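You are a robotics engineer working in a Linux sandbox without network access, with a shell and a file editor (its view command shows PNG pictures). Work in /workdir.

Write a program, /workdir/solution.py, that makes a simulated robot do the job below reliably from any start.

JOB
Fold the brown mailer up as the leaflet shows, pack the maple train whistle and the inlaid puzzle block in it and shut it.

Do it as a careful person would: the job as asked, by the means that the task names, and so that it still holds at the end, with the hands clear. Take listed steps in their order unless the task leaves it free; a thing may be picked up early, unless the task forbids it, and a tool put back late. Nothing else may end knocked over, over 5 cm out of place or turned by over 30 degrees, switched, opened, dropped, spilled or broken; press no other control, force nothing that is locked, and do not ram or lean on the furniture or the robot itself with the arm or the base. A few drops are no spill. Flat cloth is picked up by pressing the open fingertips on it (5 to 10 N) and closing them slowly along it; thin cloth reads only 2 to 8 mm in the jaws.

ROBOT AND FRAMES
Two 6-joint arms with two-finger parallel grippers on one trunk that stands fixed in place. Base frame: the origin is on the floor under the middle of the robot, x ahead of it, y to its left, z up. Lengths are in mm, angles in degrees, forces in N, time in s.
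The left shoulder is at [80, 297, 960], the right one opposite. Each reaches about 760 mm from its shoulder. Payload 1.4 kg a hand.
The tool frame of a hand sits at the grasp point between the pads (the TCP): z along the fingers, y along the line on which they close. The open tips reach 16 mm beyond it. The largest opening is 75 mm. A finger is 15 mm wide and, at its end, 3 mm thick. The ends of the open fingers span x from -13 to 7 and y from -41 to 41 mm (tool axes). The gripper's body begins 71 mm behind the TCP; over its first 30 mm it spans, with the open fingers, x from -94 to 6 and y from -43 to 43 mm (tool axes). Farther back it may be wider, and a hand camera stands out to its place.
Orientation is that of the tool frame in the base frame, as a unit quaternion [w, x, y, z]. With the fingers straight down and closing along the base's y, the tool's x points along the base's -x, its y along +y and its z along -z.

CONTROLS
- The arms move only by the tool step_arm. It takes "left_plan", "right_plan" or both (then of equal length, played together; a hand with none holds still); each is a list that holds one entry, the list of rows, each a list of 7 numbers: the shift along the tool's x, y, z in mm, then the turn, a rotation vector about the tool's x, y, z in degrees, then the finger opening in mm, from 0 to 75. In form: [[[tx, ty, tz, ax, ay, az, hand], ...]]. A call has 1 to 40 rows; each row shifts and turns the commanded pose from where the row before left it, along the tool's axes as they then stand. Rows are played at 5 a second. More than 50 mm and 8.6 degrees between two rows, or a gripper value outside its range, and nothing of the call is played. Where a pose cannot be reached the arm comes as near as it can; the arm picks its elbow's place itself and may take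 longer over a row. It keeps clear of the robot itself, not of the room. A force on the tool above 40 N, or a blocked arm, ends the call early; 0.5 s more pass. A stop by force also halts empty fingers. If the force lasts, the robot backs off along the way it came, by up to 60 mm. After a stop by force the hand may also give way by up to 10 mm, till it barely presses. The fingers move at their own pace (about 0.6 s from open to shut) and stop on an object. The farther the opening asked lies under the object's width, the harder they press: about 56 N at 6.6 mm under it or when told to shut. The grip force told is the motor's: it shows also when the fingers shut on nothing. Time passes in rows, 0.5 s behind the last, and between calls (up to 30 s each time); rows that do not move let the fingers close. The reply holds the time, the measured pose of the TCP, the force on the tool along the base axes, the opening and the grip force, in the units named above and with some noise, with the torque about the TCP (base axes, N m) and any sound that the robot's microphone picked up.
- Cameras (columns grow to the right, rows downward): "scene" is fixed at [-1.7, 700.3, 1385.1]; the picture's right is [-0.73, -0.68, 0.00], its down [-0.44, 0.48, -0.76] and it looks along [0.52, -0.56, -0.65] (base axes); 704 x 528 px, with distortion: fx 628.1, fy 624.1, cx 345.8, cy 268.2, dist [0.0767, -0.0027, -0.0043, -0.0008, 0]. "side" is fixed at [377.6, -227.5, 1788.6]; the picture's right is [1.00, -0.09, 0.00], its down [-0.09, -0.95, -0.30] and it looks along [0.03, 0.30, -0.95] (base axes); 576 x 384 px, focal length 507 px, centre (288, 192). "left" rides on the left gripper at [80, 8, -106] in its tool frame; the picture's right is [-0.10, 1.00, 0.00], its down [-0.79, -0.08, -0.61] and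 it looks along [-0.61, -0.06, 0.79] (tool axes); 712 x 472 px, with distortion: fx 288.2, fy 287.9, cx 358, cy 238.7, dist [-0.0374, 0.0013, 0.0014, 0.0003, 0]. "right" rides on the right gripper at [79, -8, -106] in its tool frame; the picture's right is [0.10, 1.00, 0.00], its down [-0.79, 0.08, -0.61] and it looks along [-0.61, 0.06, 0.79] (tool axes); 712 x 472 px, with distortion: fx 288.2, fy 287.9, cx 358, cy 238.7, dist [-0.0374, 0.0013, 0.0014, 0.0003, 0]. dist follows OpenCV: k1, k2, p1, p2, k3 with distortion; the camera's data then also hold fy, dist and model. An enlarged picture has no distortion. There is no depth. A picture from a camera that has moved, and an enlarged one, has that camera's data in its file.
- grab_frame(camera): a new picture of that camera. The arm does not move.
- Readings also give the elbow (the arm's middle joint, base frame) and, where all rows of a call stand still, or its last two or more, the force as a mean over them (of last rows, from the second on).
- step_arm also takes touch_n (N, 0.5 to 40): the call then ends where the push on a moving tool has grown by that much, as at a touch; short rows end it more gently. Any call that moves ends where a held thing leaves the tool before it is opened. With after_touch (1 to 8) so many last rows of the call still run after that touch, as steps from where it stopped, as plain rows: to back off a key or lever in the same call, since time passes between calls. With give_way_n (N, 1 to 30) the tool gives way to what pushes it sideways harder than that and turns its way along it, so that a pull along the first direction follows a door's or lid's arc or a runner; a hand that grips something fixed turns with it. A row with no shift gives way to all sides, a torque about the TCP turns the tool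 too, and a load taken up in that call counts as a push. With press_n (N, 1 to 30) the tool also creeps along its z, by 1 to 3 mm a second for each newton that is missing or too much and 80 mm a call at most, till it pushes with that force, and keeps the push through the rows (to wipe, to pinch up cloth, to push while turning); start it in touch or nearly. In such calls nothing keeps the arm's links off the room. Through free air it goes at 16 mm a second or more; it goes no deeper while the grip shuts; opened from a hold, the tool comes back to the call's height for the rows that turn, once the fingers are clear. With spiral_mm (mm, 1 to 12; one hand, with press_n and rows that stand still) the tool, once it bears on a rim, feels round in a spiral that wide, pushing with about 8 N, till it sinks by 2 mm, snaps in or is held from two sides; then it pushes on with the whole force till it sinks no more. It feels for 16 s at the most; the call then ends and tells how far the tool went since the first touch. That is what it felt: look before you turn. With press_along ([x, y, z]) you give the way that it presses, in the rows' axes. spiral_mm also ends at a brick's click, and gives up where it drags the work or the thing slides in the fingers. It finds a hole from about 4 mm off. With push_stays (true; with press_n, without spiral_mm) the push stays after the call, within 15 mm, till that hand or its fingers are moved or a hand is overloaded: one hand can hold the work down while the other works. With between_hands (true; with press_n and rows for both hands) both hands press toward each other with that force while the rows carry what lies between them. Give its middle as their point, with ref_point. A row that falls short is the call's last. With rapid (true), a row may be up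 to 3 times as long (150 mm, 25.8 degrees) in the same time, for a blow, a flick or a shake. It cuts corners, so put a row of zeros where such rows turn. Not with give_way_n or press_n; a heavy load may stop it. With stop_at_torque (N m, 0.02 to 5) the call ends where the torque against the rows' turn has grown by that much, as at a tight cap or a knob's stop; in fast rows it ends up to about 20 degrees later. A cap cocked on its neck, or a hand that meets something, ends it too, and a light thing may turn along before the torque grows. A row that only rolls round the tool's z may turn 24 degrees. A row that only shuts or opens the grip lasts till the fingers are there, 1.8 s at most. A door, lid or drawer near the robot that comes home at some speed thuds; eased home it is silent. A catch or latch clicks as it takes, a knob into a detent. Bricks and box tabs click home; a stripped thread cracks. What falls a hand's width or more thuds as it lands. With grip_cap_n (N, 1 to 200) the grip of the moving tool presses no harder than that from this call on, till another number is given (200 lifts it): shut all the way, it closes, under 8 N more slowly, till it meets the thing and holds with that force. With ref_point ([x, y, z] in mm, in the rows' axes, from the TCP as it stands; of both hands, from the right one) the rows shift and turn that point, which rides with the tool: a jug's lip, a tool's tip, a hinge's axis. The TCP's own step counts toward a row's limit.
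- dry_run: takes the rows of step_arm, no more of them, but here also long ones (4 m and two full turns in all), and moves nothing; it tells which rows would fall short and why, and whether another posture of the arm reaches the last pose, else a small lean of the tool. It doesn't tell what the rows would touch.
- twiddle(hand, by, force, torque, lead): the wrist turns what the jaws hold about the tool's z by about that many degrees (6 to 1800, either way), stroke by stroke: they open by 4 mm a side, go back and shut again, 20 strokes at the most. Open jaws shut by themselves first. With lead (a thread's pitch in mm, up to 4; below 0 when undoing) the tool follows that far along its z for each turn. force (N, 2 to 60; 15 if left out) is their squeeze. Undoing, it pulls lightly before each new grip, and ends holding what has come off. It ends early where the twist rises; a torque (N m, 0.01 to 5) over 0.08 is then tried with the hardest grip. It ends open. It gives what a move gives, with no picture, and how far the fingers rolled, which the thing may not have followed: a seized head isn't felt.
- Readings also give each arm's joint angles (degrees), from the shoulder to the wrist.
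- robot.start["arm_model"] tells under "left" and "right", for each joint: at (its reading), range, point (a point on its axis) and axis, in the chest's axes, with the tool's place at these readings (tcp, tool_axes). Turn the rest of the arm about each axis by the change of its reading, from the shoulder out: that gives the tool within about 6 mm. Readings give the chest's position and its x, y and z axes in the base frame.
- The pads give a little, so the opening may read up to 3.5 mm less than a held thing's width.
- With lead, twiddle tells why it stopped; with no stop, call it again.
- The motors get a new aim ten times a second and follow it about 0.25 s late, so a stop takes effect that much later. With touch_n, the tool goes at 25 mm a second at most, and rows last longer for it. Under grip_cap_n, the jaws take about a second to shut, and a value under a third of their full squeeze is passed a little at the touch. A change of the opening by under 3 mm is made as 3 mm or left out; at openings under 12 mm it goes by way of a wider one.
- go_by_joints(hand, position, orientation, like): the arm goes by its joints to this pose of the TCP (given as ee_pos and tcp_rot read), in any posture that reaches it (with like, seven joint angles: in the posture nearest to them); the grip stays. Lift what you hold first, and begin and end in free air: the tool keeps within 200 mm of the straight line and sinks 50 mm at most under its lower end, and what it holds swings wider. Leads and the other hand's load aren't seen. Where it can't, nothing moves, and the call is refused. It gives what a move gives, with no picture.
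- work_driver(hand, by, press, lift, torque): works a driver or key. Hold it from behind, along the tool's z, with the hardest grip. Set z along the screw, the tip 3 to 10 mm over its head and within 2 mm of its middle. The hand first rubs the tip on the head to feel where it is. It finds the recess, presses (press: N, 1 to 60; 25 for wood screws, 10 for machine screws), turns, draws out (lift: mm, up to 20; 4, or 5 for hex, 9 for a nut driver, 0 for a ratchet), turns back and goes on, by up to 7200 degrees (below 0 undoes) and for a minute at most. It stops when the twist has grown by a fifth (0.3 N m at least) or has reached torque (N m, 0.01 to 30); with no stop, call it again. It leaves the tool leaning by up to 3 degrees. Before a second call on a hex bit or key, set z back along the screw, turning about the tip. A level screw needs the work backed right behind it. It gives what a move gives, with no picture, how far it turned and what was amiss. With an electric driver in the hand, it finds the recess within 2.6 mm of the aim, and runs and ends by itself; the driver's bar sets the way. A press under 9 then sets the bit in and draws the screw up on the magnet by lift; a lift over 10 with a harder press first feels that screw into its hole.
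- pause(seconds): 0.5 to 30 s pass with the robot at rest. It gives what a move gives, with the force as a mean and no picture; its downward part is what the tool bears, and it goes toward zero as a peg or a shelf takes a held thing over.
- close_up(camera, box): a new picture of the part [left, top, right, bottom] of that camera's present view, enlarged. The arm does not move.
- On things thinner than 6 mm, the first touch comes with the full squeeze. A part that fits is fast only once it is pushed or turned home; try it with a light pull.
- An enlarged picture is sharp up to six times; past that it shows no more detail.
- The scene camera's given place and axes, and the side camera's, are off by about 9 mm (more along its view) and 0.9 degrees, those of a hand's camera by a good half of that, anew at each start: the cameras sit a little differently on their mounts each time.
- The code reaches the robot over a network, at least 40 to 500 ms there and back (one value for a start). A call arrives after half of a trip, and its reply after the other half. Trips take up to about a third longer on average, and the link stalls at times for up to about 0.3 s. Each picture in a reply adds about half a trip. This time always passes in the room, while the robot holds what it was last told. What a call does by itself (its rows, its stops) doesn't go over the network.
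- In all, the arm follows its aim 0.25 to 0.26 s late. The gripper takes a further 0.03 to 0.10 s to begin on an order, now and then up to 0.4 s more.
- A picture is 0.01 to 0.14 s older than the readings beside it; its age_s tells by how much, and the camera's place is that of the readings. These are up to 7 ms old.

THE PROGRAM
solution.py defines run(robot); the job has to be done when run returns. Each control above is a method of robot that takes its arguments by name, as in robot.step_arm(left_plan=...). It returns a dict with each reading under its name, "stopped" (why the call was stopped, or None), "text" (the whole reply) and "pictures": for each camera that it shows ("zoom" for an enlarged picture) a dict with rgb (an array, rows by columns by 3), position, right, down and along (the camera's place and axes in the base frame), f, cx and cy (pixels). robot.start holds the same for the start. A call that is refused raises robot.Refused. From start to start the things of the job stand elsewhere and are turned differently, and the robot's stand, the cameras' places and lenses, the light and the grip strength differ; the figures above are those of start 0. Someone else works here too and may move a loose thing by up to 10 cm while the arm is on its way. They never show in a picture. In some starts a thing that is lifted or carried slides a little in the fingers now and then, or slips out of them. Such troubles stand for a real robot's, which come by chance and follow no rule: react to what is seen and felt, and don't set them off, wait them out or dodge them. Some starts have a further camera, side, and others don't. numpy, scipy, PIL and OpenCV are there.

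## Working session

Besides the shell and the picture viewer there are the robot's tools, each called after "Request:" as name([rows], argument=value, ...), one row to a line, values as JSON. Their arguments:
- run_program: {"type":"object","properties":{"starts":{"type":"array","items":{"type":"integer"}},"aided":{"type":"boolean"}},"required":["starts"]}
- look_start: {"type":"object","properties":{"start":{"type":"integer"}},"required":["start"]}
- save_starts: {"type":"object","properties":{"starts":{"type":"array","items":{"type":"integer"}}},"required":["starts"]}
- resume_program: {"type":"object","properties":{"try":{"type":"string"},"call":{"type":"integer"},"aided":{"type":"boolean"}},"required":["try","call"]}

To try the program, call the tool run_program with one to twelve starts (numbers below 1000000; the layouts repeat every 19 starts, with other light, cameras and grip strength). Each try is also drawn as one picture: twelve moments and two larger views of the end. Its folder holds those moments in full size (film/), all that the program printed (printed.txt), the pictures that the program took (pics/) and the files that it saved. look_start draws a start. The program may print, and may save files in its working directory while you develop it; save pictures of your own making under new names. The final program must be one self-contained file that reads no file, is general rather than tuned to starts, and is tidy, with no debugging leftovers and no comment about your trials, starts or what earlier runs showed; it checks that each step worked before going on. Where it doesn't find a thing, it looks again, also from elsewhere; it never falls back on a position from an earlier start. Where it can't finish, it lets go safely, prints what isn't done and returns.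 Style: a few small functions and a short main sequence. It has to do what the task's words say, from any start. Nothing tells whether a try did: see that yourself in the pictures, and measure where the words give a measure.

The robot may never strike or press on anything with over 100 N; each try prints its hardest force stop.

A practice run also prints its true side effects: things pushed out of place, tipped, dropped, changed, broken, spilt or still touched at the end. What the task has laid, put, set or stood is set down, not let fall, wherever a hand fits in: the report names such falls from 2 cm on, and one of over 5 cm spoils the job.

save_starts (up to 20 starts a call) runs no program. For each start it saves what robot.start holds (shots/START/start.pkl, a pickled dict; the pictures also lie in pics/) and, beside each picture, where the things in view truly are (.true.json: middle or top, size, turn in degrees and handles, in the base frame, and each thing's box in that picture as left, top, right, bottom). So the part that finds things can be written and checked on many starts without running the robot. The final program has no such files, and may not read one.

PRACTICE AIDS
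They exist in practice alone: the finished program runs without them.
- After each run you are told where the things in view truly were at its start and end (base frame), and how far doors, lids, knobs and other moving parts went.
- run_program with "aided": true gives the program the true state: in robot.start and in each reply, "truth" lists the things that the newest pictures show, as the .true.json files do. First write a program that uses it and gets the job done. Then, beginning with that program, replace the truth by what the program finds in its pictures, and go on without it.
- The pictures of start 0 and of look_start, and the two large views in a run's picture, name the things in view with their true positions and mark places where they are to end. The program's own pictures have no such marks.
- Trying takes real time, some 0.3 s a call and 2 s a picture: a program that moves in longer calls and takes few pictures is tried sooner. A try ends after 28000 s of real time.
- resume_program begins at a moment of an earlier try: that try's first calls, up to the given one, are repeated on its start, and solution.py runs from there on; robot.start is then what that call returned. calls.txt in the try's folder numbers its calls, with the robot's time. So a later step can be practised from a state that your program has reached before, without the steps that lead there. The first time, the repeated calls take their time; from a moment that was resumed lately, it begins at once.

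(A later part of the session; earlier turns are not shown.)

```bash
cd /workdir; cat src/e_rig.py; cat dev/harness.py; cat dev/plan.py; cat dev/build.py
```

```text
# ---------------------------------------------------------------- moving the arms

@dataclass
class Way:
    """A waypoint: the tool's true pose, the opening, and a force for the fingertips to exert there."""
    tool: np.ndarray
    opening: float
    push: tuple = (0, 0, 0)
    at: tuple = tuple(FINGERTIP)       # where the force acts, in the tool frame

    def shifted(self, shift):
        return replace(self, tool=pose(shift) @ self.tool, push=(0, 0, 0))

    def within(self, frame):
        """This waypoint, given in a frame, in the base frame."""
        return Way(frame @ self.tool, self.opening, frame[:3, :3] @ vec(*self.push))

    def toward(self, other, share):
        twist = to_twist(inverse(self.tool) @ other.tool)
        tool = self.tool @ from_twist(share * twist)
        tip = (1 - share) * apply(self.tool, FINGERTIP) + share * apply(other.tool, FINGERTIP)
        tool[:3, 3] += tip - apply(tool, FINGERTIP)
        return Way(tool, (1 - share) * self.opening + share * other.opening,
                   (1 - share) * vec(*self.push) + share * vec(*other.push), other.at)


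def steps_between(start, end, pace, turn_pace):
    twist = to_twist(inverse(start) @ end)
    return int(np.ceil(max(np.linalg.norm(twist[:3]) / pace, np.linalg.norm(twist[3:]) / turn_pace, 1e-3)))


class Arm:
    """One arm: its last readings, the waypoint it is bound for and the command that takes it there."""

    def __init__(self, side, belief, reply):
        self.side, self.name, self.belief = side, HAND[side], belief
        self.read(reply)
        self.opening = min(self.width, 75.0)
        self.trim = np.zeros(6)
        self.load = np.zeros((0, 4))             # balls that fill what it carries
        self.restart()

    def read(self, reply):
        w, x, y, z = reply[f"{self.name}_tcp_rot"]
        self.reading = pose(reply[f"{self.name}_ee_pos"], Rotation.from_quat([x, y, z, w]).as_matrix())
        self.joints = solve_joints(self.side, self.reading)
        self.width, self.squeeze = reply[f"{self.name}_gripper_width"], reply[f"{self.name}_finger_force"]
        self.force = vec(*reply.get(f"{self.name}_mean force", reply[f"{self.name}_contact_force"]))

    def restart(self, command=None):
        """Go on from where a motion has ended early; after a stop, the robot takes the readings for its command."""
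        self.command, self.goal, self.push = self.joints if command is None else command, self.joints, (0, 0, 0)
        self.heading, self.unsure = np.zeros(6), True

    def tool_at(self, joints):
        return true_pose(self.side, joints, self.belief[self.name])

    def joints_for(self, tool):
        return readings_for(self.side, tool, self.belief[self.name])

    def limits(self, margin=0):
        """The readings between which the joints are free; a joint whose reading is off meets a stop that much sooner."""
        offsets = self.belief[self.name][:6]
        return JOINT_LOW - np.minimum(offsets, 0) + margin, JOINT_HIGH - np.maximum(offsets, 0) - margin

    def nearest_to(self, tool, margin=0):
        return np.clip(self.joints_for(tool), *self.limits(margin))

    @property
    def tool(self):
        return self.tool_at(self.joints)

    @property
    def holds(self):
        return self.opening == 0 and self.width > 0.8

    @property
    def way(self):
        return Way(self.tool_at(self.goal), self.opening, self.push)

    def command_for(self, way):
        """Joint command for the next waypoint, ahead of it by the friction's lag and the springs' give."""
        joints = self.nearest_to(way.tool)
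        self.heading = np.clip(self.heading + (joints - self.goal) / 0.25, -1, 1)
        self.goal, self.push, self.opening = joints, way.push, way.opening * (way.opening > 12)
        give = np.degrees(joint_torques(self.side, joints, vec(*way.push), way.at) / 1000 / STIFFNESS)
        return np.clip(joints + give + FRICTION_LAG * self.heading + self.trim, JOINT_LOW, JOINT_HIGH)


class Rig:
    """The robot: both arms, the cameras and what has been learnt from them."""

    def __init__(self, robot):
        self.robot, self.belief = robot, Belief()
        self.clicks, self.seated = 0, set()              # the clicks heard, and the side walls pressed home
        self.arms = {side: Arm(side, self.belief, robot.start) for side in HAND}
        self.left, self.right = self.arms[LEFT], self.arms[RIGHT]
        self.tray, *self.items = make_things()
        self.near_end, self.far_end = 200.0, 600.0       # between these x the table is known to be free

    def call(self, control, **arguments):
        try:
            reply = getattr(self.robot, control)(**arguments)
        except self.robot.Refused as refusal:
            return {"stopped": "refused", "text": str(refusal)}
        self.clicks += reply["text"].count("click")
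        if "left_ee_pos" in reply:
            for arm in self.arms.values():
                arm.read(reply)
        return reply

    def picture(self, camera):
        """A new picture, in which what the arms and their loads hide is marked."""
        holder = {arm.name: arm for arm in self.arms.values()}.get(camera)
        picture = Picture(camera, self.call("grab_frame", camera=camera)["pictures"][camera], holder)
        self.belief.reset(camera, 0 * SHAKE, SHAKE)
        back = inverse(self.belief.camera(picture))
        for arm in self.arms.values():
            centres, radii = arm_balls(arm, arm.joints, arm.width)
            if arm is holder:
                centres, radii = apply(arm.tool, arm.load[:, :3]), arm.load[:, 3]
            picture.block(apply(back, centres), radii)
        return picture

    def learn(self, picture, reach=0, swing=0, step=4):
        """Fit the flat blank to a picture, and with it the camera's errors; tells whether the blank was made out."""
        guess = deepcopy(self.belief)
        guess.seek([picture], reach, swing, step)
        guess.refine([picture], self.belief, 8 + min(reach / 4, 20))
        found, seen = guess.support([picture])
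        log(f"learn {picture.camera} {found:.0f}/{seen:.0f}")
        if found > max(0.45 * seen, 30):
            self.belief.adopt(guess)
        return found > max(0.45 * seen, 30)

    def study(self, pictures):
        """Make out the mailer's place and creases, nearby or else farther off; tells whether that has succeeded."""
        self.belief.slacken((3, 3, 1), 2)
        guess, found, seen = self.belief.attempt(pictures, 20, 8, 4)
        if found < 0.45 * seen:
            guess, found, seen = max((guess, found, seen), self.belief.attempt(pictures, 112, 32, 8), key=lambda each: each[1])
        self.fit = found, seen
        if found > 0.33 * seen:
            self.belief.adopt(guess)
        return found > 0.33 * seen

    def glance(self, arm):
        """Correct the estimate from where a hand is, just before it touches the mailer."""
        picture = self.picture(arm.name)
        self.belief.loosen(arm.name, ARM_DRIFT)
        self.belief.slacken((0.5, 0.5, 0.2), 1)
        guess = deepcopy(self.belief)
        guess.refine([picture], self.belief, 8)
        found, seen = guess.support([picture])
        self.fit = found, seen
        if found < 0.3 * seen - 20:
            raise Astray
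        if found > max(0.3 * seen, 15):
            self.belief.adopt(guess)

    def crease(self, hinge, expected):
        """A crease's angle as both hands see it from where they are."""
        self.belief.expect({hinge: expected}, 25)
        return self.belief.attempt([self.picture(name) for name in HAND.values()], 20, 8, 4)[0][hinge]

    def spot(self, picture, thing, near, reach):
        return thing.locate(picture, self.belief.camera(picture), near, reach)

    def other(self, arm):
        return self.arms[-arm.side]

    def move(self, paths, pace=35, rest=1, again=2, **options):
        """Play the waypoints of one or both arms together, at so many mm a row; go on after a stop that has passed."""
        rows, legs, commands = {arm: [] for arm in paths}, [], {arm: [arm.command] for arm in paths}
        for leg in range(max(map(len, paths.values()))):
            spans = {arm: (arm.way, path[min(leg, len(path) - 1)]) for arm, path in paths.items()}
            count = max(steps_between(start.tool, end.tool, pace, min(7, pace / 2)) for start, end in spans.values())
            for step in range(1, count + 1):
                self.add_rows(rows, commands, {arm: start.toward(end, step / count) for arm, (start, end) in spans.items()})
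            legs += [leg] * (max(map(len, rows.values())) - len(legs))
        for arm in rows:
            rows[arm] += [[0.0] * 6 + [float(arm.opening)]] * rest
        for first in range(0, len(legs) + rest, 40):
            reply = self.call("step_arm", **{f"{arm.name}_plan": [rows[arm][first:first + 40]] for arm in rows}, **options)
            if reply["stopped"] or "out of reach" in reply["text"]:
                found = re.search(r"row (\d+)", reply["text"])
                row = min(first + (int(found[1]) - 1 if found else 0), len(legs) - 1)
                for arm in rows:
                    arm.restart(None if reply["stopped"] else np.mean(commands[arm][row:row + 2], 0))
                if not (reply["stopped"] and again) or max(np.linalg.norm(arm.force) for arm in rows) > 20:
                    return False
                left = {arm: path[min(legs[row], len(path) - 1):] for arm, path in paths.items()}
                return self.move(left, min(pace, 15), rest, again - 1, **options)
        return True

    @staticmethod
    def add_rows(rows, commands, ways):
        spans = {arm: (arm.command, arm.command_for(way)) for arm, way in ways.items()}
        count = max(steps_between(linkage(arm.side, start)[2], linkage(arm.side, end)[2], 45, 8)
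                    for arm, (start, end) in spans.items())
        for arm, (start, end) in spans.items():
            commands[arm] += list(np.linspace(start, end, count + 1)[1:])
            tools = linkage(arm.side, np.array(commands[arm][-count - 1:]))[2]
            rows[arm] += [[*to_twist(inverse(before) @ after).tolist(), float(arm.opening)]
                          for before, after in zip(tools, tools[1:])]
            arm.command = end

    def settle(self, *arms, within=1.2):
        """Correct the commands until the fingertips read where they are bound; the joints stick, so it grows less strict."""
        for allowed in within + 0.6 * np.arange(5):
            off = [arm for arm in arms
                   if np.linalg.norm(apply(arm.tool, FINGERTIP) - apply(arm.way.tool, FINGERTIP)) > allowed]
            if not off:
                return
            for arm in off:
                arm.trim = np.clip(arm.trim + 0.8 * (arm.goal - arm.joints), -3, 3)
            self.move({arm: [arm.way] for arm in off})
"""dev harness round the core: logging, truth, marks for resume"""
import traceback,sys,os,re,pickle,copy,builtins,glob,time
sys.path.insert(0,'/workdir/dev')
import core
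from core import *
import model, geo
np.set_printoptions(precision=1,suppress=True,linewidth=190)
def log(*a):
    with open('log.txt','a') as f: builtins.print(*a,file=f)
core.log=log
def joint_margin(joints): return np.minimum(joints - JOINT_LOW, JOINT_HIGH - joints).min(-1)
def say(*a): log(*a); builtins.print(*a)
TRUE={'front wall':'front','back wall':'back','lid':'lid','tuck flap':'tuck'}
SHORT={'front':'F','back':'B','lid':'lid','tuck':'tuck'}
for s,k in (('left','L'),('right','R')):
    for a,b_,c in (('outer wall','outer','O'),('wall top','rim','T'),('inner wall','inner','I'),('front ear','front ear','f'),('back ear','back ear','b'),('lid wing','wing','W')):
        TRUE[f'{s} {a}']=f'{s} {b_}'; SHORT[f'{s} {b_}']=k+c
def tied(a):
    a={k:a.get(k,0.) for k in FOLDED_BY}
    for s in HAND.values(): a[s+' inner']=(a[s+' inner']+a.pop(s+' rim'))/2
    return a
class Dev(Rig):
    watch=0; touching=(); gauge=np.zeros(3); fit=(0,0)
    def __init__(s,robot):
        super().__init__(robot); s.n=0; s.truth={}; s.marks={}; s.note(robot.start); s.t=0; s.keep=[]
    def note(s,r):
        for t in r.get('truth',[]) or []: s.truth[t['name'].replace('brown mailer ','')]=t
    def call(s,control,**k):
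        s.n+=1
        if s.robot is None:
            grips=any(fr.name in('pinch','flatten','pack') for fr in traceback.extract_stack()) and not any(fr.name=='travel' for fr in traceback.extract_stack())
            for a in s.arms.values():
                a.joints=a.goal; a.reading=linkage(a.side,a.goal)[2]
                if a.opening or f'{a.name}_plan' in k and (a.width>2 or grips): a.width=a.opening or 2*grips
            if sys._getframe(3).f_code.co_name in('fold_side','latch'):
                a=sys._getframe(3).f_locals['arm']; a.width=a.opening or 8
            fr=sys._getframe()
            while fr and fr.f_code.co_name not in('pack',): fr=fr.f_back
            if fr and 'arm' in fr.f_locals and fr.f_locals['arm'].opening==0: fr.f_locals['arm'].width=fr.f_locals['item'].size[1]-1
            if any(fr.name in('latch',) for fr in traceback.extract_stack()): s.clicks+=.2
            return {'stopped':None,'text':''}
        r=super().call(control,**k)
        if r.get('stopped')=='refused': log('REFUSED',s.n,r['text']); s.n-=1; return r
        s.note(r); s.t=r.get('time',s.t)
        with open('trace.txt','a') as f:
            for a in s.arms.values():
                if f'{a.name}_plan' in k:
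                    q=np.delete(r[f'{a.name}_joint angles'],2)
                    builtins.print(s.n,[fr.name for fr in traceback.extract_stack()][-5:-3],a.name[0],'goal',a.goal,'cmd',a.command-a.goal,'got',a.joints-a.goal,'real',q-a.joints,'F',a.force.round(),'T',r[f'{a.name}_wrist_torque'],f'w{a.width:.0f}',file=f)
        if control not in('grab_frame','close_up'):
            for l in r['text'].split('\n'):
                if l.strip() and not re.match(r'(time|stops so far|left_|right_|chest|(left|right) joints allow)',l): log('   >>',s.n,l[:260])
        return r
    def picture(s,camera):
        if s.robot is None: return
        p=super().picture(camera)
        os.makedirs('obs',exist_ok=True)
        data={k:v for k,v in p.data.items() if k!='rgb'}
        pickle.dump(dict(n=s.n,camera=camera,why=sys._getframe(1).f_code.co_name,data=data,reading={a.side:a.reading for a in s.arms.values()},width={a.side:a.width for a in s.arms.values()},load={a.side:a.load for a in s.arms.values()},belief=copy.deepcopy(s.belief),truth=copy.deepcopy(s.truth)),open(f'obs/{s.n:03d}.pkl','wb'))
        return p
    def move(s,paths,*a,**k):
        worst=(99,); cur={arm:arm.way for arm in s.arms.values()}; low=(99,)
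        for leg in range(max(map(len,paths.values()))):
            nxt={arm:(paths[arm][min(leg,len(paths[arm])-1)] if arm in paths else cur[arm]) for arm in cur}
            for arm in paths:
                q=arm.joints_for(nxt[arm].tool); low=min(low,(round(joint_margin(q)),leg,arm.name,q.round().tolist()))
            if np.linalg.norm(nxt[s.left].tool[:3,3]-nxt[s.right].tool[:3,3])<330 and (leg%2==0 or leg==max(map(len,paths.values()))-1):
                worst=min(worst,(round(model.arm_gap(nxt[s.left].tool,nxt[s.left].opening,nxt[s.right].tool,nxt[s.right].opening)),leg))
            cur=nxt
        for arm in paths:
            g=min(model.body_gap(arm.name,w.tool) for w in paths[arm][::2]+paths[arm][-1:])
            if g<5: log('!! platform',s.n+1,arm.name,round(g))
        for arm in paths:
            if s.watch:
                g=s.gaps(arm,paths[arm][-1],s.watch); g={k:v for k,v in g.items() if k not in s.touching}
                if g: log('!! near',s.n+1,arm.name,g)
        if worst[0]<8: log('!! hands gap',s.n+1,worst)
        if low[0]<0: log('!! reach',s.n+1,low)
        return super().move(paths,*a,**k)
    def settle(s,*arms,**k):
        super().settle(*arms,**k)
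        if s.robot is not None:
            for a in arms:
                with open('trim.txt','a') as f: builtins.print(a.side,*a.goal.round(2),*(a.command-a.joints).round(2),*a.heading.round(2),file=f)
    def true_angles(s): return {TRUE[k]:t['now'] for k,t in s.truth.items() if k in TRUE}
    def true_place(s):
        m=s.truth['brown mailer']; return vec(*m['centre'][:2],wrapped(m['yaw']+90,180))
    def state(s):
        if 'brown mailer' not in s.truth: return ''
        a=s.true_angles(); m=s.truth['brown mailer']
        box=[k for k in FOLDED_BY if k not in('lid','tuck') and 'wing' not in k]
        if all(abs(a.get(k,0)-90)<5 for k in('front','back')): a['front']=a['back']=90.01
        if all(abs(a.get(k,0)-90)<5 for k in box): a={k:v for k,v in a.items() if k not in box}
        for side in HAND.values():
            mine=[k for k in box if k.startswith(side)]
            if all(abs(a.get(k,0)-90)<5 for k in mine): a={k:v for k,v in a.items() if k not in mine}
        return ' '.join(f'{SHORT[k]}={a[k]:.0f}' for k in FOLDED_BY if abs(a.get(k,0))>2.5 and a[k]!=90.01)+f" | {s.true_place()} z{m['centre'][2]:.0f} t{m.get('tilt')}"
    def tip(s,arm,finger=0): return apply(inverse(s.belief.place)@arm.tool,FINGERTIP+finger*(arm.width/2+1)*Y)
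    def st(s,tag,*arms,finger=0):
        log(f'[{s.n}] {tag}',*[f'{a.name[0]}{s.tip(a,finger)} F{(s.belief.place[:3,:3].T@a.force).round().astype(int)} w{a.width:.0f}/{getattr(a,"squeeze",0):.0f}' for a in arms],s.state())
    def mark(s,name):
        if name=='get_bearings' and s.truth: s.set_gauge()
        s.marks[name]=pickle.dumps({k:v for k,v in s.__dict__.items() if k not in('robot','marks')})
        pickle.dump(s.marks,open('marks.pkl','wb')); log('MARK',name,s.n,f't={s.t:.0f}',s.state(),time.strftime('%H:%M'))
    def believed(s):
        a=s.belief.angles; return ' '.join(f'{SHORT[k]}={a[k]:.0f}' for k in s.belief.free if abs(a[k])>3.5)+f" | {s.belief['place'].round()}"
    def wrong(s,lim=6):
        if 'brown mailer' not in s.truth: return ''
        a=tied(s.true_angles()); e=s.belief['place']-s.true_place()-s.gauge
        return (f'!! off {e} ' if abs(e).max()>4 else '')+' '.join(f"?{SHORT[k]}={s.belief[k]:.0f}/{a[k]:.0f}" for k in HINGES if abs(s.belief[k]-a[k])>lim)
    def sync_items(s):
        for it,n in zip(s.items,('maple train whistle','inlaid puzzle block')):
            t=s.truth.get(n)
            if t: it.pose=pose(vec(*t['centre']),turn(Z,t['yaw']))
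    def study(s,pictures):
        if s.robot is None:
            for k in HINGES: s.belief.reset(k,s.belief[k],.05)
            return True
        ok=super().study(pictures); log(f'[{s.n}] t={s.t:.0f}','seen' if ok else '!! UNSEEN',f'{s.fit[0]/max(s.fit[1],1):.2f}',s.believed(),s.wrong()); return ok
    def learn(s,*a):
        return s.robot is None or super().learn(*a)
    def glance(s,arm):
        if s.robot is None: return
        before=s.tip(arm)
        try: super().glance(arm)
        except Astray: log(f'[{s.n}] !! ASTRAY glance',s.fit[0].round(),s.fit[1].round(),s.wrong()); raise
        log(f'[{s.n}] glance {s.fit[0]:.0f}/{s.fit[1]:.0f}',s.tip(arm)-before,s.wrong())
    def crease(s,hinge,expected):
        a=expected if s.robot is None else super().crease(hinge,expected); log(f'[{s.n}] crease',hinge,round(a)); return a
    def spot(s,picture,thing,near,reach):
        if s.robot is None:
            thing.score=1
            if sys._getframe(1).f_code.co_name=='pack': thing.pose=pose(near)
            return True
        before=thing.pose; ok=super().spot(picture,thing,near,reach)
        if thing is not s.tray or before is None or np.linalg.norm(before[:2,3]-thing.pose[:2,3])>15:
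            log(f'[{s.n}] spot',thing.name,f'{thing.score:.2f}',*((thing.pose[:2,3],round(to_twist(thing.pose)[5])) if ok else ('!! not seen',)))
        return ok
    def set_gauge(s): s.gauge=s.belief['place']-s.true_place(); log('gauge',s.gauge)
    def gaps(s,arm,way=None,lim=8):
        M=arm.tool if way is None else way.tool
        return model.box_gaps(M,arm.width if way is None else way.opening,{SHORT[k]:v for k,v in s.belief.angles.items()},s.belief.place,arm.name,lim)
def resume(robot,run,name):
    marks=pickle.load(open(glob.glob(f'/workdir/runs/{run}*')[0]+'/marks.pkl','rb'))
    s=Dev.__new__(Dev); s.__dict__.update(pickle.loads(marks[name])); s.robot=robot; s.marks={name:marks[name]}; s.far_end=getattr(s,'far_end',710); s.seated=getattr(s,'seated',set())
    for a in s.arms.values() if robot else ():
        before=a.reading; a.read(robot.start) if 'left_ee_pos' in robot.start else None
        if abs(before-a.reading).max()>1: say('RESUME MISMATCH',a.name,before[:3,3],a.reading[:3,3])
    return s
def steps(rig,first='get_bearings',last='shut_lid'):
    names=[f.__name__ for f in STEPS.values()]
    for n in names[names.index(first):names.index(last)+1]: getattr(core,n)(rig); rig.mark(n)
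def guarded(rig,*steps):
    try:
        for step in steps: step(rig)
        say('DONE',rig.state() or rig.believed())
    except Unfinished as e: say('UNFINISHED',e,rig.state() or rig.believed()); clear_hands(rig)
"""offline feasibility helpers"""
import sys; sys.path.insert(0,'/workdir/dev')
from harness import *
LAY=[(315,253,-24),(330,99,-13),(371,273,8),(468,237,37),(332,276,16),(389,175,-37),(397,57,-13),(264,111,3),(329,240,22),(409,166,8),(467,205,32),(356,51,-6),(367,205,-21),(299,222,-5),(303,160,7),(418,30,4),(325,108,4),(472,242,-39),(276,164,26)]
def PL(x,y,h): return pose((x,y,TABLE),turn(Z,h))
FLAT={k:0. for k in HINGES}
E0=np.zeros(15)
def margin(side,tool): return joint_margin(readings_for(side,tool,E0))
_c={}
def cloud(g):
    g=round(g)
    if g not in _c:
        P=model.gripper_parts(g); _c[g]=(np.vstack([P['f+'][::3],P['f-'][::3]]),np.vstack([P[k][::2] for k in model.BODY]))
    return _c[g]
def dist(name,M,pts):
    L=apply(inverse(M),pts); d2=outside_by(name,L); dz=abs(L[:,2]-1.5)-1.5
    return np.where((d2<0)&(dz<0),np.maximum(d2,dz),np.hypot(np.maximum(d2,0),np.maximum(dz,0))).min()
def gaps(tool,g,ang,touching=()):
    "tool in box frame"
    f,b=(apply(tool,c) for c in cloud(g)); al=np.vstack([f,b]); out={'table':al[:,2].min()}
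    for k,M in panel_poses(np.eye(4),ang).items(): out[k]=dist(k,M,b if k in touching else al)
    return out
def worst(d): k=min(d,key=d.get); return round(d[k]),SHORT.get(k,k)
def platform(tool):
    body=apply(tool,[(8,0,16),(100,0,-120),(-44,0,-190)]+[(x,y,-80) for x in(-94,6) for y in(-64,64)])
    return np.maximum(body[:,0]-160,body[:,2]-872).min()
def grasp(sx,side,r,d,phi,flip):
    c,s=cos_sin(phi)
    return pose((sx*(59+r),side*(95+d),1.5),axes_from(-vec(sx*c,side*s,0),flip*vec(sx*s,-side*c,0)))
class FakeRobot:
    start=pickle.load(open('/workdir/shots/9/start.pkl','rb'))
def blank_rig(place=(400,180,0),**angles):
    rig=Dev(FakeRobot); rig.robot=None; rig.far_end=2000; rig.belief.reset('place',place,.1); rig.gauge=np.zeros(3)
    rig.tray.pose=pose((486,-243,TABLE+11),turn(Z,5))
    for a in rig.arms.values():
        a.joints=PARKED.copy(); a.restart(); a.unsure=False
    for k,v in angles.items(): rig.belief.reset({v:k for k,v in SHORT.items()}[k],v,.1)
    return rig
def why(rig,arm,stages,p):
    out=[]
    for st,w in zip(stages,p.ways):
        pl=rig.belief.place if st.place is None else st.place; r=Room(rig,arm,pl,st.angles,st.touching); w=w.within(pl); s=r.spare(w)
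        q=arm.joints_for(w.tool); m=np.minimum(q-JOINT_LOW,JOINT_HIGH-q); d={**r.last,f'j{m.argmin()+1}':m.min()-5,'plat':ease(arm,w)-4.99}; k=min(d,key=d.get)
        out.append(f'{s:.0f}{SHORT.get(k,k)[:4]}')
    return ' '.join(out)
"""concatenate src/*.py into dev/core.py (and, with 'final', solution.py)"""
import glob,sys
def build():
    text='\n\n'.join(open(f).read() for f in sorted(glob.glob('/workdir/src/[a-z]_*.py')))
    open('/workdir/dev/core.py','w').write(text); return text
if __name__=='__main__':
    t=build()
    if 'final' in sys.argv: open('/workdir/solution.py','w').write(t)
    print(t.count('\n'),'lines')
```

```bash
cd /workdir; cat src/f_moves.py
```

```text
# ---------------------------------------------------------------- getting about without knocking anything

PARKED = vec(-45, -15, 110, 70, 90, 0)
LINK, LINK_MARGIN = 42, 10           # a link's radius, and what the robot itself keeps free round it
# Balls (x, y, z, radius) that fill a finger, measured from its pad, and the gripper's body.
FINGER_BALLS = np.array([
    (6, 1, 14, 2), (-2, 1, 14, 2), (5, 2, 3, 3), (-12, 2, 3, 3), (4, 3, -10, 4), (-23, 3, -10, 4), (2, 6, -24, 6),
    (-35, 6, -24, 6), (-16, 6, -24, 6), (-1, 10, -40, 9), (-25, 10, -40, 9), (-50, 10, -40, 9), (-4, 14, -59, 12),
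    (-30, 14, -59, 12), (-56, 14, -59, 12), (-82, 14, -60, 12)], float)
BODY_BALLS = np.array(
    [(x, y, -81, 13) for x in (-83, -57, -31, -5) for y in (-32, 0, 32)] + [(-44, 0, z, 33) for z in (-110, -145, -180)]
    + [(x, 0, -123, 12) for x in (5, 30, 55)] + [(87, 0, -118, 22)], float)


def touch(point, rotation, opening=0, finger=0, push=(0, 0, 0)):
    """The waypoint that has a fingertip (finger 1 or -1 along the tool's y) or the spot between them at a point."""
    tip = FINGERTIP + np.multiply.outer(finger * (opening / 2 + 1), Y)
    return Way(pose(np.asarray(point, float) - dot(rotation, tip[..., None, :]), rotation), opening, tuple(push))


def arm_balls(arm, joints, opening):
    """Centres and radii of balls that fill the fingers, the gripper's body and the arm's links."""
    finger = FINGER_BALLS + (0, opening / 2, 0, 0)
    gripper = np.vstack([finger, finger * (1, -1, 1, 1), BODY_BALLS, arm.load])
    points, axes, _ = linkage(arm.side, joints)
    _, root, elbow, bend, wrist, _ = np.moveaxis(points, -2, 0)
    motor = wrist + 56 * arm.side * axes[..., 4, :]
    crank = elbow - 60 * between(np.cross(axes[..., 2, :], unit(bend - elbow)), unit(elbow - bend), ELBOW_BEND)
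    links = [*np.linspace(root, elbow, 7)[2:], *np.linspace(crank, bend, 6),
             (bend + wrist) / 2, motor, motor + (bend - wrist) * 0.45]
    return (np.concatenate([apply(arm.tool_at(joints), gripper[:, :3]), np.stack(links, -2)], -2),
            np.r_[gripper[:, 3], [LINK] * len(links)])


def ease(arm, way):
    """How far inside their limits the joints are at a waypoint (degrees), or the gripper off the platform (mm)."""
    body = apply(way.tool, [(8, 0, 16), (100, 0, -120), (-44, 0, -190)] +
                 [(x, y, -80) for x in (-94, 6) for y in (-64, 64)])
    room = np.maximum(body[..., 0] - PLATFORM_FRONT, body[..., 2] - PLATFORM_TOP).min(-1)
    joints, (low, high) = arm.joints_for(way.tool), arm.limits()
    return np.minimum(np.minimum(joints - low, high - joints).min(-1), room)


class Room:
    """What one arm has to keep clear of: the mailer, the table and the tray, the leaflet, the other arm."""

    def __init__(self, rig, arm, place=None, angles=(), touching=()):
        other = rig.other(arm)
        self.arm, self.far_end, self.tray, self.touching = arm, rig.far_end, rig.tray, touching
        self.other, radii = arm_balls(other, other.goal, max(other.opening, other.width))
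        self.other_radii = radii + LINK_MARGIN * (radii == LINK)
        poses = panel_poses(rig.belief.place if place is None else place, {**rig.belief.angles, **dict(angles)})
        self.panels = {name: inverse(panel) for name, panel in poses.items() if name not in touching}

    def gaps(self, joints, opening):
        """For each of the arm's balls, how far it is from the nearest thing."""
        centres, radii = arm_balls(self.arm, joints, opening)
        x, height = centres[..., 0], centres[..., 2] - TABLE
        gaps = {"table": height, "leaflet": self.far_end + 0.3 * height - x,
                "platform": np.maximum(x - PLATFORM_FRONT, centres[..., 2] - PLATFORM_TOP),
                "tray": self.tray.distance(centres),
                "arm": (cdist(centres.reshape(-1, 3), self.other) - self.other_radii).min(1).reshape(x.shape)
                - LINK_MARGIN * (radii == LINK)}
        for name, back in self.panels.items():
            local = apply(back, centres)
            gaps[name] = np.hypot(np.maximum(outside_by(name, local), 0), local[..., 2] - BOARD / 2) - BOARD / 2
        for name in {"table", "tray"} & set(self.touching):
            gaps[name] = gaps[name] + 99 * (radii < 5)
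        self.last = {name: (gap - radii - np.minimum(radii, 12) * 0.6).min(-1) for name, gap in gaps.items()}
        return np.min(list(gaps.values()), 0) - radii, radii

    def gap(self, joints, opening):
        """The least room, with the space between the fingers taken as filled."""
        return np.minimum(self.gaps(joints, opening)[0], self.gaps(joints, 0)[0]).min(-1)

    def spare(self, way):
        """Room to spare at a waypoint beyond what is wise to keep, which is least at the fingertips."""
        gaps, radii = self.gaps(self.arm.nearest_to(way.tool), way.opening)
        return np.minimum((gaps - 0.6 * np.minimum(radii, 12)).min(-1), ease(self.arm, way) - 5)


@dataclass
class Stage:
    """A moment of a motion: a stack of waypoints that would do, given in the mailer's frame."""
    options: Way
    angles: dict                  # the creases that have changed by then
    touching: tuple = ()
    costs: np.ndarray = 0
    families: np.ndarray = 0      # from stage to stage, a plan keeps to one family
    place: np.ndarray = None


@dataclass
class Plan:
    arm: Arm
    ways: list
    picks: list
    spares: list
    cost: float


def plan(rig, arm, stages, limit=np.inf):
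    """Pick a waypoint from each stage, so that the hand has room to spare all along and turns little.

    The plan ends early at a stage that would take its cost over the limit."""
    spares, origins, totals, before = [], [], 0, None
    for stage in stages:
        place = rig.belief.place if stage.place is None else stage.place
        spare = Room(rig, arm, place, stage.angles, stage.touching).spare(stage.options.within(place))
        rotations = stage.options.tool[:, :3, :3].reshape(-1, 9)
        arrivals = np.zeros((len(spare), 1))
        if before:
            arrivals = totals + 6 * (3 - rotations @ before[0].T) + 1e6 * np.not_equal.outer(stage.families, before[1])
        sums = arrivals.min(1) + np.exp(np.minimum(-spare / 3, 10)) + stage.costs
        if sums.min() > limit and before:
            break
        totals, before = sums, (rotations, stage.families)
        spares.append(spare)
        origins.append(arrivals.argmin(1))
    picks = [totals.argmin()]
    for origin in origins[:0:-1]:
        picks.insert(0, origin[picks[0]])
    ways = [replace(stage.options, tool=stage.options.tool[pick]) for stage, pick in zip(stages, picks)]
    return Plan(arm, ways, picks, [spare[pick] for spare, pick in zip(spares, picks)], totals.min())


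def route(rig, arm, way, wanted=22):
    """Joint angles that lead to a waypoint by the shortest of some detours that keeps clear of everything."""
    room, opening = Room(rig, arm), max(arm.opening, way.opening)

    def stations(joints):
        tool = arm.tool_at(joints)
        away = unit((tool[:3, 3] - apply(rig.belief.place, (60, 0, 0))) * (1, 1, 0))
        home = unit((shoulder(arm.side) - tool[:3, 3]) * (1, 1, 0))
        shifts = [up * Z + aside for up in (50, 110, 190, 280) for aside in (0, 70 * away, -60 * tool[:3, 2], -70 * X, 140 * home)]
        return [joints, *arm.nearest_to(pose(shifts + [20 * Z + 70 * home]) @ tool, 4)]

    nodes = stations(arm.goal) + stations(arm.nearest_to(way.tool))
    first, last = 0, len(nodes) // 2
    ends = [(apply(arm.tool_at(nodes[end]), FINGERTIP), room.gap(nodes[end], opening)) for end in (first, last)]

    @cache
    def lack(a, b):
        joints = np.linspace(nodes[a], nodes[b], 3 + int(abs(nodes[a] - nodes[b]).max() / 2.5))[1:-1]
        tips = apply(arm.tool_at(joints), FINGERTIP)
        needed = np.min([gap - 2 + 0.15 * np.linalg.norm(tips - end, axis=1) for end, gap in ends], 0)
        return (np.minimum(needed, wanted) - room.gap(joints, opening)).max()

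    def length(path):
        return sum(np.linalg.norm((nodes[a] - nodes[b]) * (3, 3, 2, 1.5, 1, 0.5)) for a, b in zip(path, path[1:]))

    paths = sorted(((first, a, b, last) for a in range(last) for b in range(last, len(nodes))), key=length)
    for allowed in (0, 6, 14, 30):
        for start, a, b, end in paths:
            if lack(start, a) <= allowed and lack(b, end) <= allowed and lack(a, b) <= allowed:
                return [nodes[a], nodes[b], nodes[end]]
    raise Unfinished(f"the {arm.name} hand finds no free way")


def travel(rig, arm, way):
    """Take a hand through free air to a waypoint, easing in and out of each leg."""
    ways, before, arm.trim = [], arm.goal, DROOP
    for joints in route(rig, arm, way):
        if abs(joints - before).max() > 0.01:
            tools = arm.tool_at(np.linspace(before, joints, 6))
            count = 4 + sum(steps_between(start, end, 7, 1.1) for start, end in zip(tools, tools[1:])) // 4
            shares = (1 - np.cos(np.linspace(0, np.pi, count + 1)[1:])) / 2
            ways += [Way(tool, way.opening) for tool in arm.tool_at(before + np.outer(shares, joints - before))]
        before = joints
    rig.move({arm: ways or [way]}, pace=45, rest=2)


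def park(rig, arm):
    if abs(arm.goal - PARKED).max() > 3:
        travel(rig, arm, Way(arm.tool_at(PARKED), arm.opening))
    if arm.unsure:                               # rows are relative; this makes the command known again
        tool = linkage(arm.side, PARKED)[2]
        rig.call("go_by_joints", hand=arm.name, position=tool[:3, 3].tolist(),
                 orientation=np.roll(Rotation.from_matrix(tool[:3, :3]).as_quat(), 1).tolist())
        arm.command, arm.unsure = PARKED, False
        log("resync", arm.name, arm.joints - PARKED)


# ---------------------------------------------------------------- looking

HAND_CAMERA, GAZE = vec(80, 0, -106), unit(vec(-0.35, 0, 1))


def viewpoint(target, distance, rotation):
    return Way(pose(target - dot(rotation, (HAND_CAMERA + np.multiply.outer(distance, GAZE))[..., None, :]), rotation), 75)


def lookout(rig, arm, target, heading, pitch, distance):
    """The waypoint that shows a point of the mailer's frame most nearly from where it is asked."""
    swerve, nod, roll, farther = grid(range(-40, 41, 10), range(-10, 21, 10), range(-60, 61, 30), (-40, 0, 40))
    ways = viewpoint(target, distance + farther, aim(heading + swerve, pitch + nod, roll))
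    costs = (swerve / 25) ** 2 + (nod / 15) ** 2 + (roll / 70) ** 2 + (farther / 50) ** 2
    return plan(rig, arm, [Stage(ways, {}, (), costs)]).ways[0].within(rig.belief.place)


def look_down(rig, arm, x, y, distance):
    """A picture of a spot of the table, from about straight above it."""
    bearing = np.degrees(np.arctan2(y - shoulder(arm.side)[1], x - shoulder(arm.side)[0]))
    target = apply(inverse(rig.belief.place), (x, y, TABLE))
    travel(rig, arm, lookout(rig, arm, target, bearing - rig.belief["place"][2], 78, distance))
    return rig.picture(arm.name)


def survey(rig):
    """Look at the mailer with each free hand from its own side, and from elsewhere if it is not made out."""
    free = [arm for arm in rig.arms.values() if not arm.holds]
    for arm in free:
        park(rig, arm)
    if not free:
        return
    for heading, pitch, distance in ((45, 66, 350), (10, 70, 420), (80, 66, 420)):
        pictures = []
        for arm in free:
            travel(rig, arm, lookout(rig, arm, vec(15, 15 * arm.side, 45), -heading * arm.side, pitch, distance))
            pictures.append(rig.picture(arm.name))
            park(rig, arm)
        if rig.study([*pictures, rig.picture("scene")]):
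            if rig.right in free:
                rig.spot(pictures[-1], rig.tray, rig.tray.pose[:3, 3], 100)
            return
    raise Unfinished("the mailer cannot be made out")


def find(rig, thing, *likely):
    """Look for a thing from above: first at some likely places, then all over the table."""
    for x, y, *_ in (*likely, *((x, y) for y in (-230, 0, 230, -400, 400) for x in (420, 290, 550))):
        arm = rig.right if y < 100 else rig.left
        park(rig, rig.other(arm))
        if rig.spot(look_down(rig, arm, x, y, 200 + thing.size[0]), thing, (x, y), 50 + thing.size[0]):
            return
    raise Unfinished(f"the {thing.name} is not to be seen")


def approach(rig, found):
    """Take a hand to the start of a plan and look from there; gives the plan's waypoints in the base frame."""
    arm = found.arm
    travel(rig, arm, found.ways[0].within(rig.belief.place))
    rig.glance(arm)
    ways = [way.within(rig.belief.place) for way in found.ways]
    rig.move({arm: ways[:1]})
    rig.settle(arm)
    return ways


def insist(rig, failure, done, step, *arguments, tries=4):
    """Repeat a step until the pictures show that it has worked."""
    for _ in range(tries):
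        if done():
            return
        log(f"--- {step.__name__}", *[getattr(each, "name", getattr(each, "__name__", each)) for each in arguments])
        with suppress(Astray):
            step(rig, *arguments)
        survey(rig)
    if not done():
        raise Unfinished(failure)


def find_blank(rig):
    """Find the flat blank, from more than one place if need be; gives the picture that showed it."""
    for arm, x, y in ((rig.left, 400, 170), (rig.right, 420, 0), (rig.left, 420, 350), (rig.right, 420, -250)):
        rig.belief.reset("place", (x, y, 0), (200, 200, 60))
        picture = look_down(rig, arm, x, y, 400)
        park(rig, arm)
        if rig.learn(picture, 220, 90, 10):
            xs = mailer_points(rig.belief.place, rig.belief.angles)[:, 0]
            rig.far_end = xs.max()
            return picture
    raise Unfinished("the mailer's blank is not to be seen")


def calibrate(rig, arm):
    """Learn an arm's errors from pictures of the flat blank, taken in varied postures; tells whether enough showed it."""
    target, learnt = apply(rig.belief.place, (20, 50 * arm.side, 0)), 0
    bearing = np.degrees(np.arctan2(*(target - shoulder(arm.side))[1::-1]))
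    for swerve, pitch, roll, distance in ((0, 85, 0, 300), (-40, 70, -75, 240), (50, 60, -50, 230),
                                          (0, 60, 0, 220), (-50, 60, 50, 230), (40, 70, 75, 240)):
        ways = [viewpoint(target, distance + farther, aim(bearing + swerve * share, pitch, roll))
                for share in (1, 0.6, 0.3, 0) for farther in (0, 40, 80)]
        ways = [way for way in ways if ease(arm, way) > 8]
        if ways:
            travel(rig, arm, ways[0])
            learnt += rig.learn(rig.picture(arm.name), 64 if learnt < 2 else 24, 8)
    park(rig, arm)
    return learnt > 2


def get_bearings(rig):
    """Find the blank and learn the errors of arms and cameras from it; start again if it has been moved meanwhile."""
    for arm in rig.arms.values():
        park(rig, arm)
    for _ in range(4):
        rig.belief.adopt(Belief())
        overview = find_blank(rig)
        if calibrate(rig, rig.right) and calibrate(rig, rig.left) and rig.learn(overview):
            break
    else:
        raise Unfinished("the pictures of the blank do not agree")
    rig.learn(rig.picture("scene"), 48, 4)
    xs = mailer_points(rig.belief.place, rig.belief.angles)[:, 0]
    rig.near_end, rig.far_end, rig.belief.free = xs.min(), xs.max() + 5, HINGES
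    find(rig, rig.tray)
    park(rig, rig.right)


# ---------------------------------------------------------------- pinching panels

def grasps_at(x, y, fingers, flip):
    """Poses in the flat blank's frame with the board between the pads."""
    x, y, z = np.broadcast_arrays(x, y, np.full(len(flip), BOARD / 2))
    return pose(np.column_stack([x, y, z]), axes_from(fingers, flip[:, None] * np.cross(Z, fingers)))


def grip_stages(rig, name, grasps, goals, costs=0, also=(), back=40):
    """Stages that pinch a panel in one of some ways and take it through some sets of crease angles."""
    angles, families, touching = rig.belief.angles, np.arange(len(grasps)), (name, *also)
    around = panel_pose(name, angles) @ grasps
    return [Stage(Way(around @ pose(-back * Z), 32), {}, touching, 0, families),
            Stage(Way(around, 32), {}, touching, costs, families),
            *(Stage(Way(panel_pose(name, {**angles, **goal}) @ grasps, 0), goal, touching, 0, families) for goal in goals)]


def pinch(rig, found):
    """Bring the open fingers round a panel's edge and shut them on it; gives the plan's further waypoints."""
    arm, (ready, around, held, *rest) = found.arm, approach(rig, found)
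    log("pinch", arm.name, np.round(found.spares), round(found.cost, 1))
    rig.move({arm: [around]}, pace=8, rest=2)
    rig.move({arm: [around.toward(held, share) for share in (0.25, 0.5, 0.75, 1)]}, pace=8, rest=3, grip_cap_n=200)
    rig.st("shut", arm)
    rig.belief.expect()
    if not arm.holds:
        rig.move({arm: [around, ready]}, pace=15)
        raise Astray
    return [held, *rest]


def let_go(rig, arm, way=None, back=45):
    """Open the fingers, on the way to a waypoint, and draw them back."""
    way = replace(way or arm.way, opening=min(arm.width + 30, 75), push=(0, 0, 0))
    rig.move({arm: [replace(arm.way, opening=min(arm.width + 18, 75), push=(0, 0, 0)), way]}, pace=15)
    ways = [way.shifted(up * Z - (back - less) * way.tool[:3, 2]) for up, less in ((0, 0), (20, 0), (20, 20), (40, 40))]
    rig.move({arm: [max(ways, key=lambda each: min(ease(arm, each), 4))]}, pace=15)
    rig.st("away", arm)


def bend_plan(rig, arm, name, farthest):
    slant, flip = grid(range(10, 81, 10), (1, -1))
    outward, along = (X, arm.side * Y) if name == "tuck" else (arm.side * Y, X)
    spot = vec(268, arm.side * 66) if name == "tuck" else vec(198, arm.side * 123)
    grasps = grasps_at(*spot, -between(outward, along, slant), flip)
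    return plan(rig, arm, grip_stages(rig, name, grasps, [{name: fold} for fold in np.linspace(rig.belief[name], farthest, 7)]))


def bend(rig, arm, name, farthest):
    """Pinch a flap of the lid, bend it over and give the crease time to set."""
    ways = pinch(rig, bend_plan(rig, arm, name, farthest))
    rig.move({arm: ways[1:]}, pace=12)
    rig.st("bend", arm, rig.other(arm))
    rig.call("pause", seconds=25)
    rig.move({arm: ways[-2:-4:-1]}, pace=12)
    let_go(rig, arm)
    rig.belief.expect({name: springs_back_to(farthest) + 7})


def clamp_plan(rig, arm, places=(), limit=np.inf):
    """Pinch the lid itself, reaching across its unfolded wing; at each of some places the hand has to get off it again."""
    slant, flip, along = grid(range(0, 56, 5), (1, -1), (170, 185, 200))
    grasps = grasps_at(along, arm.side * 80, -between(arm.side * Y, X, slant), flip)
    ready, around, held = grip_stages(rig, "lid", grasps, [{}], ((slant - 30) / 40) ** 2, (f"{arm.name} wing",), 85)
    found = plan(rig, arm, [ready, around, held, *(replace(stage, place=place) for place in places for stage in (held, ready))], limit)
    return replace(found, ways=found.ways[:2] + found.ways[2:3] * ((len(found.ways) - 1) // 2))
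```

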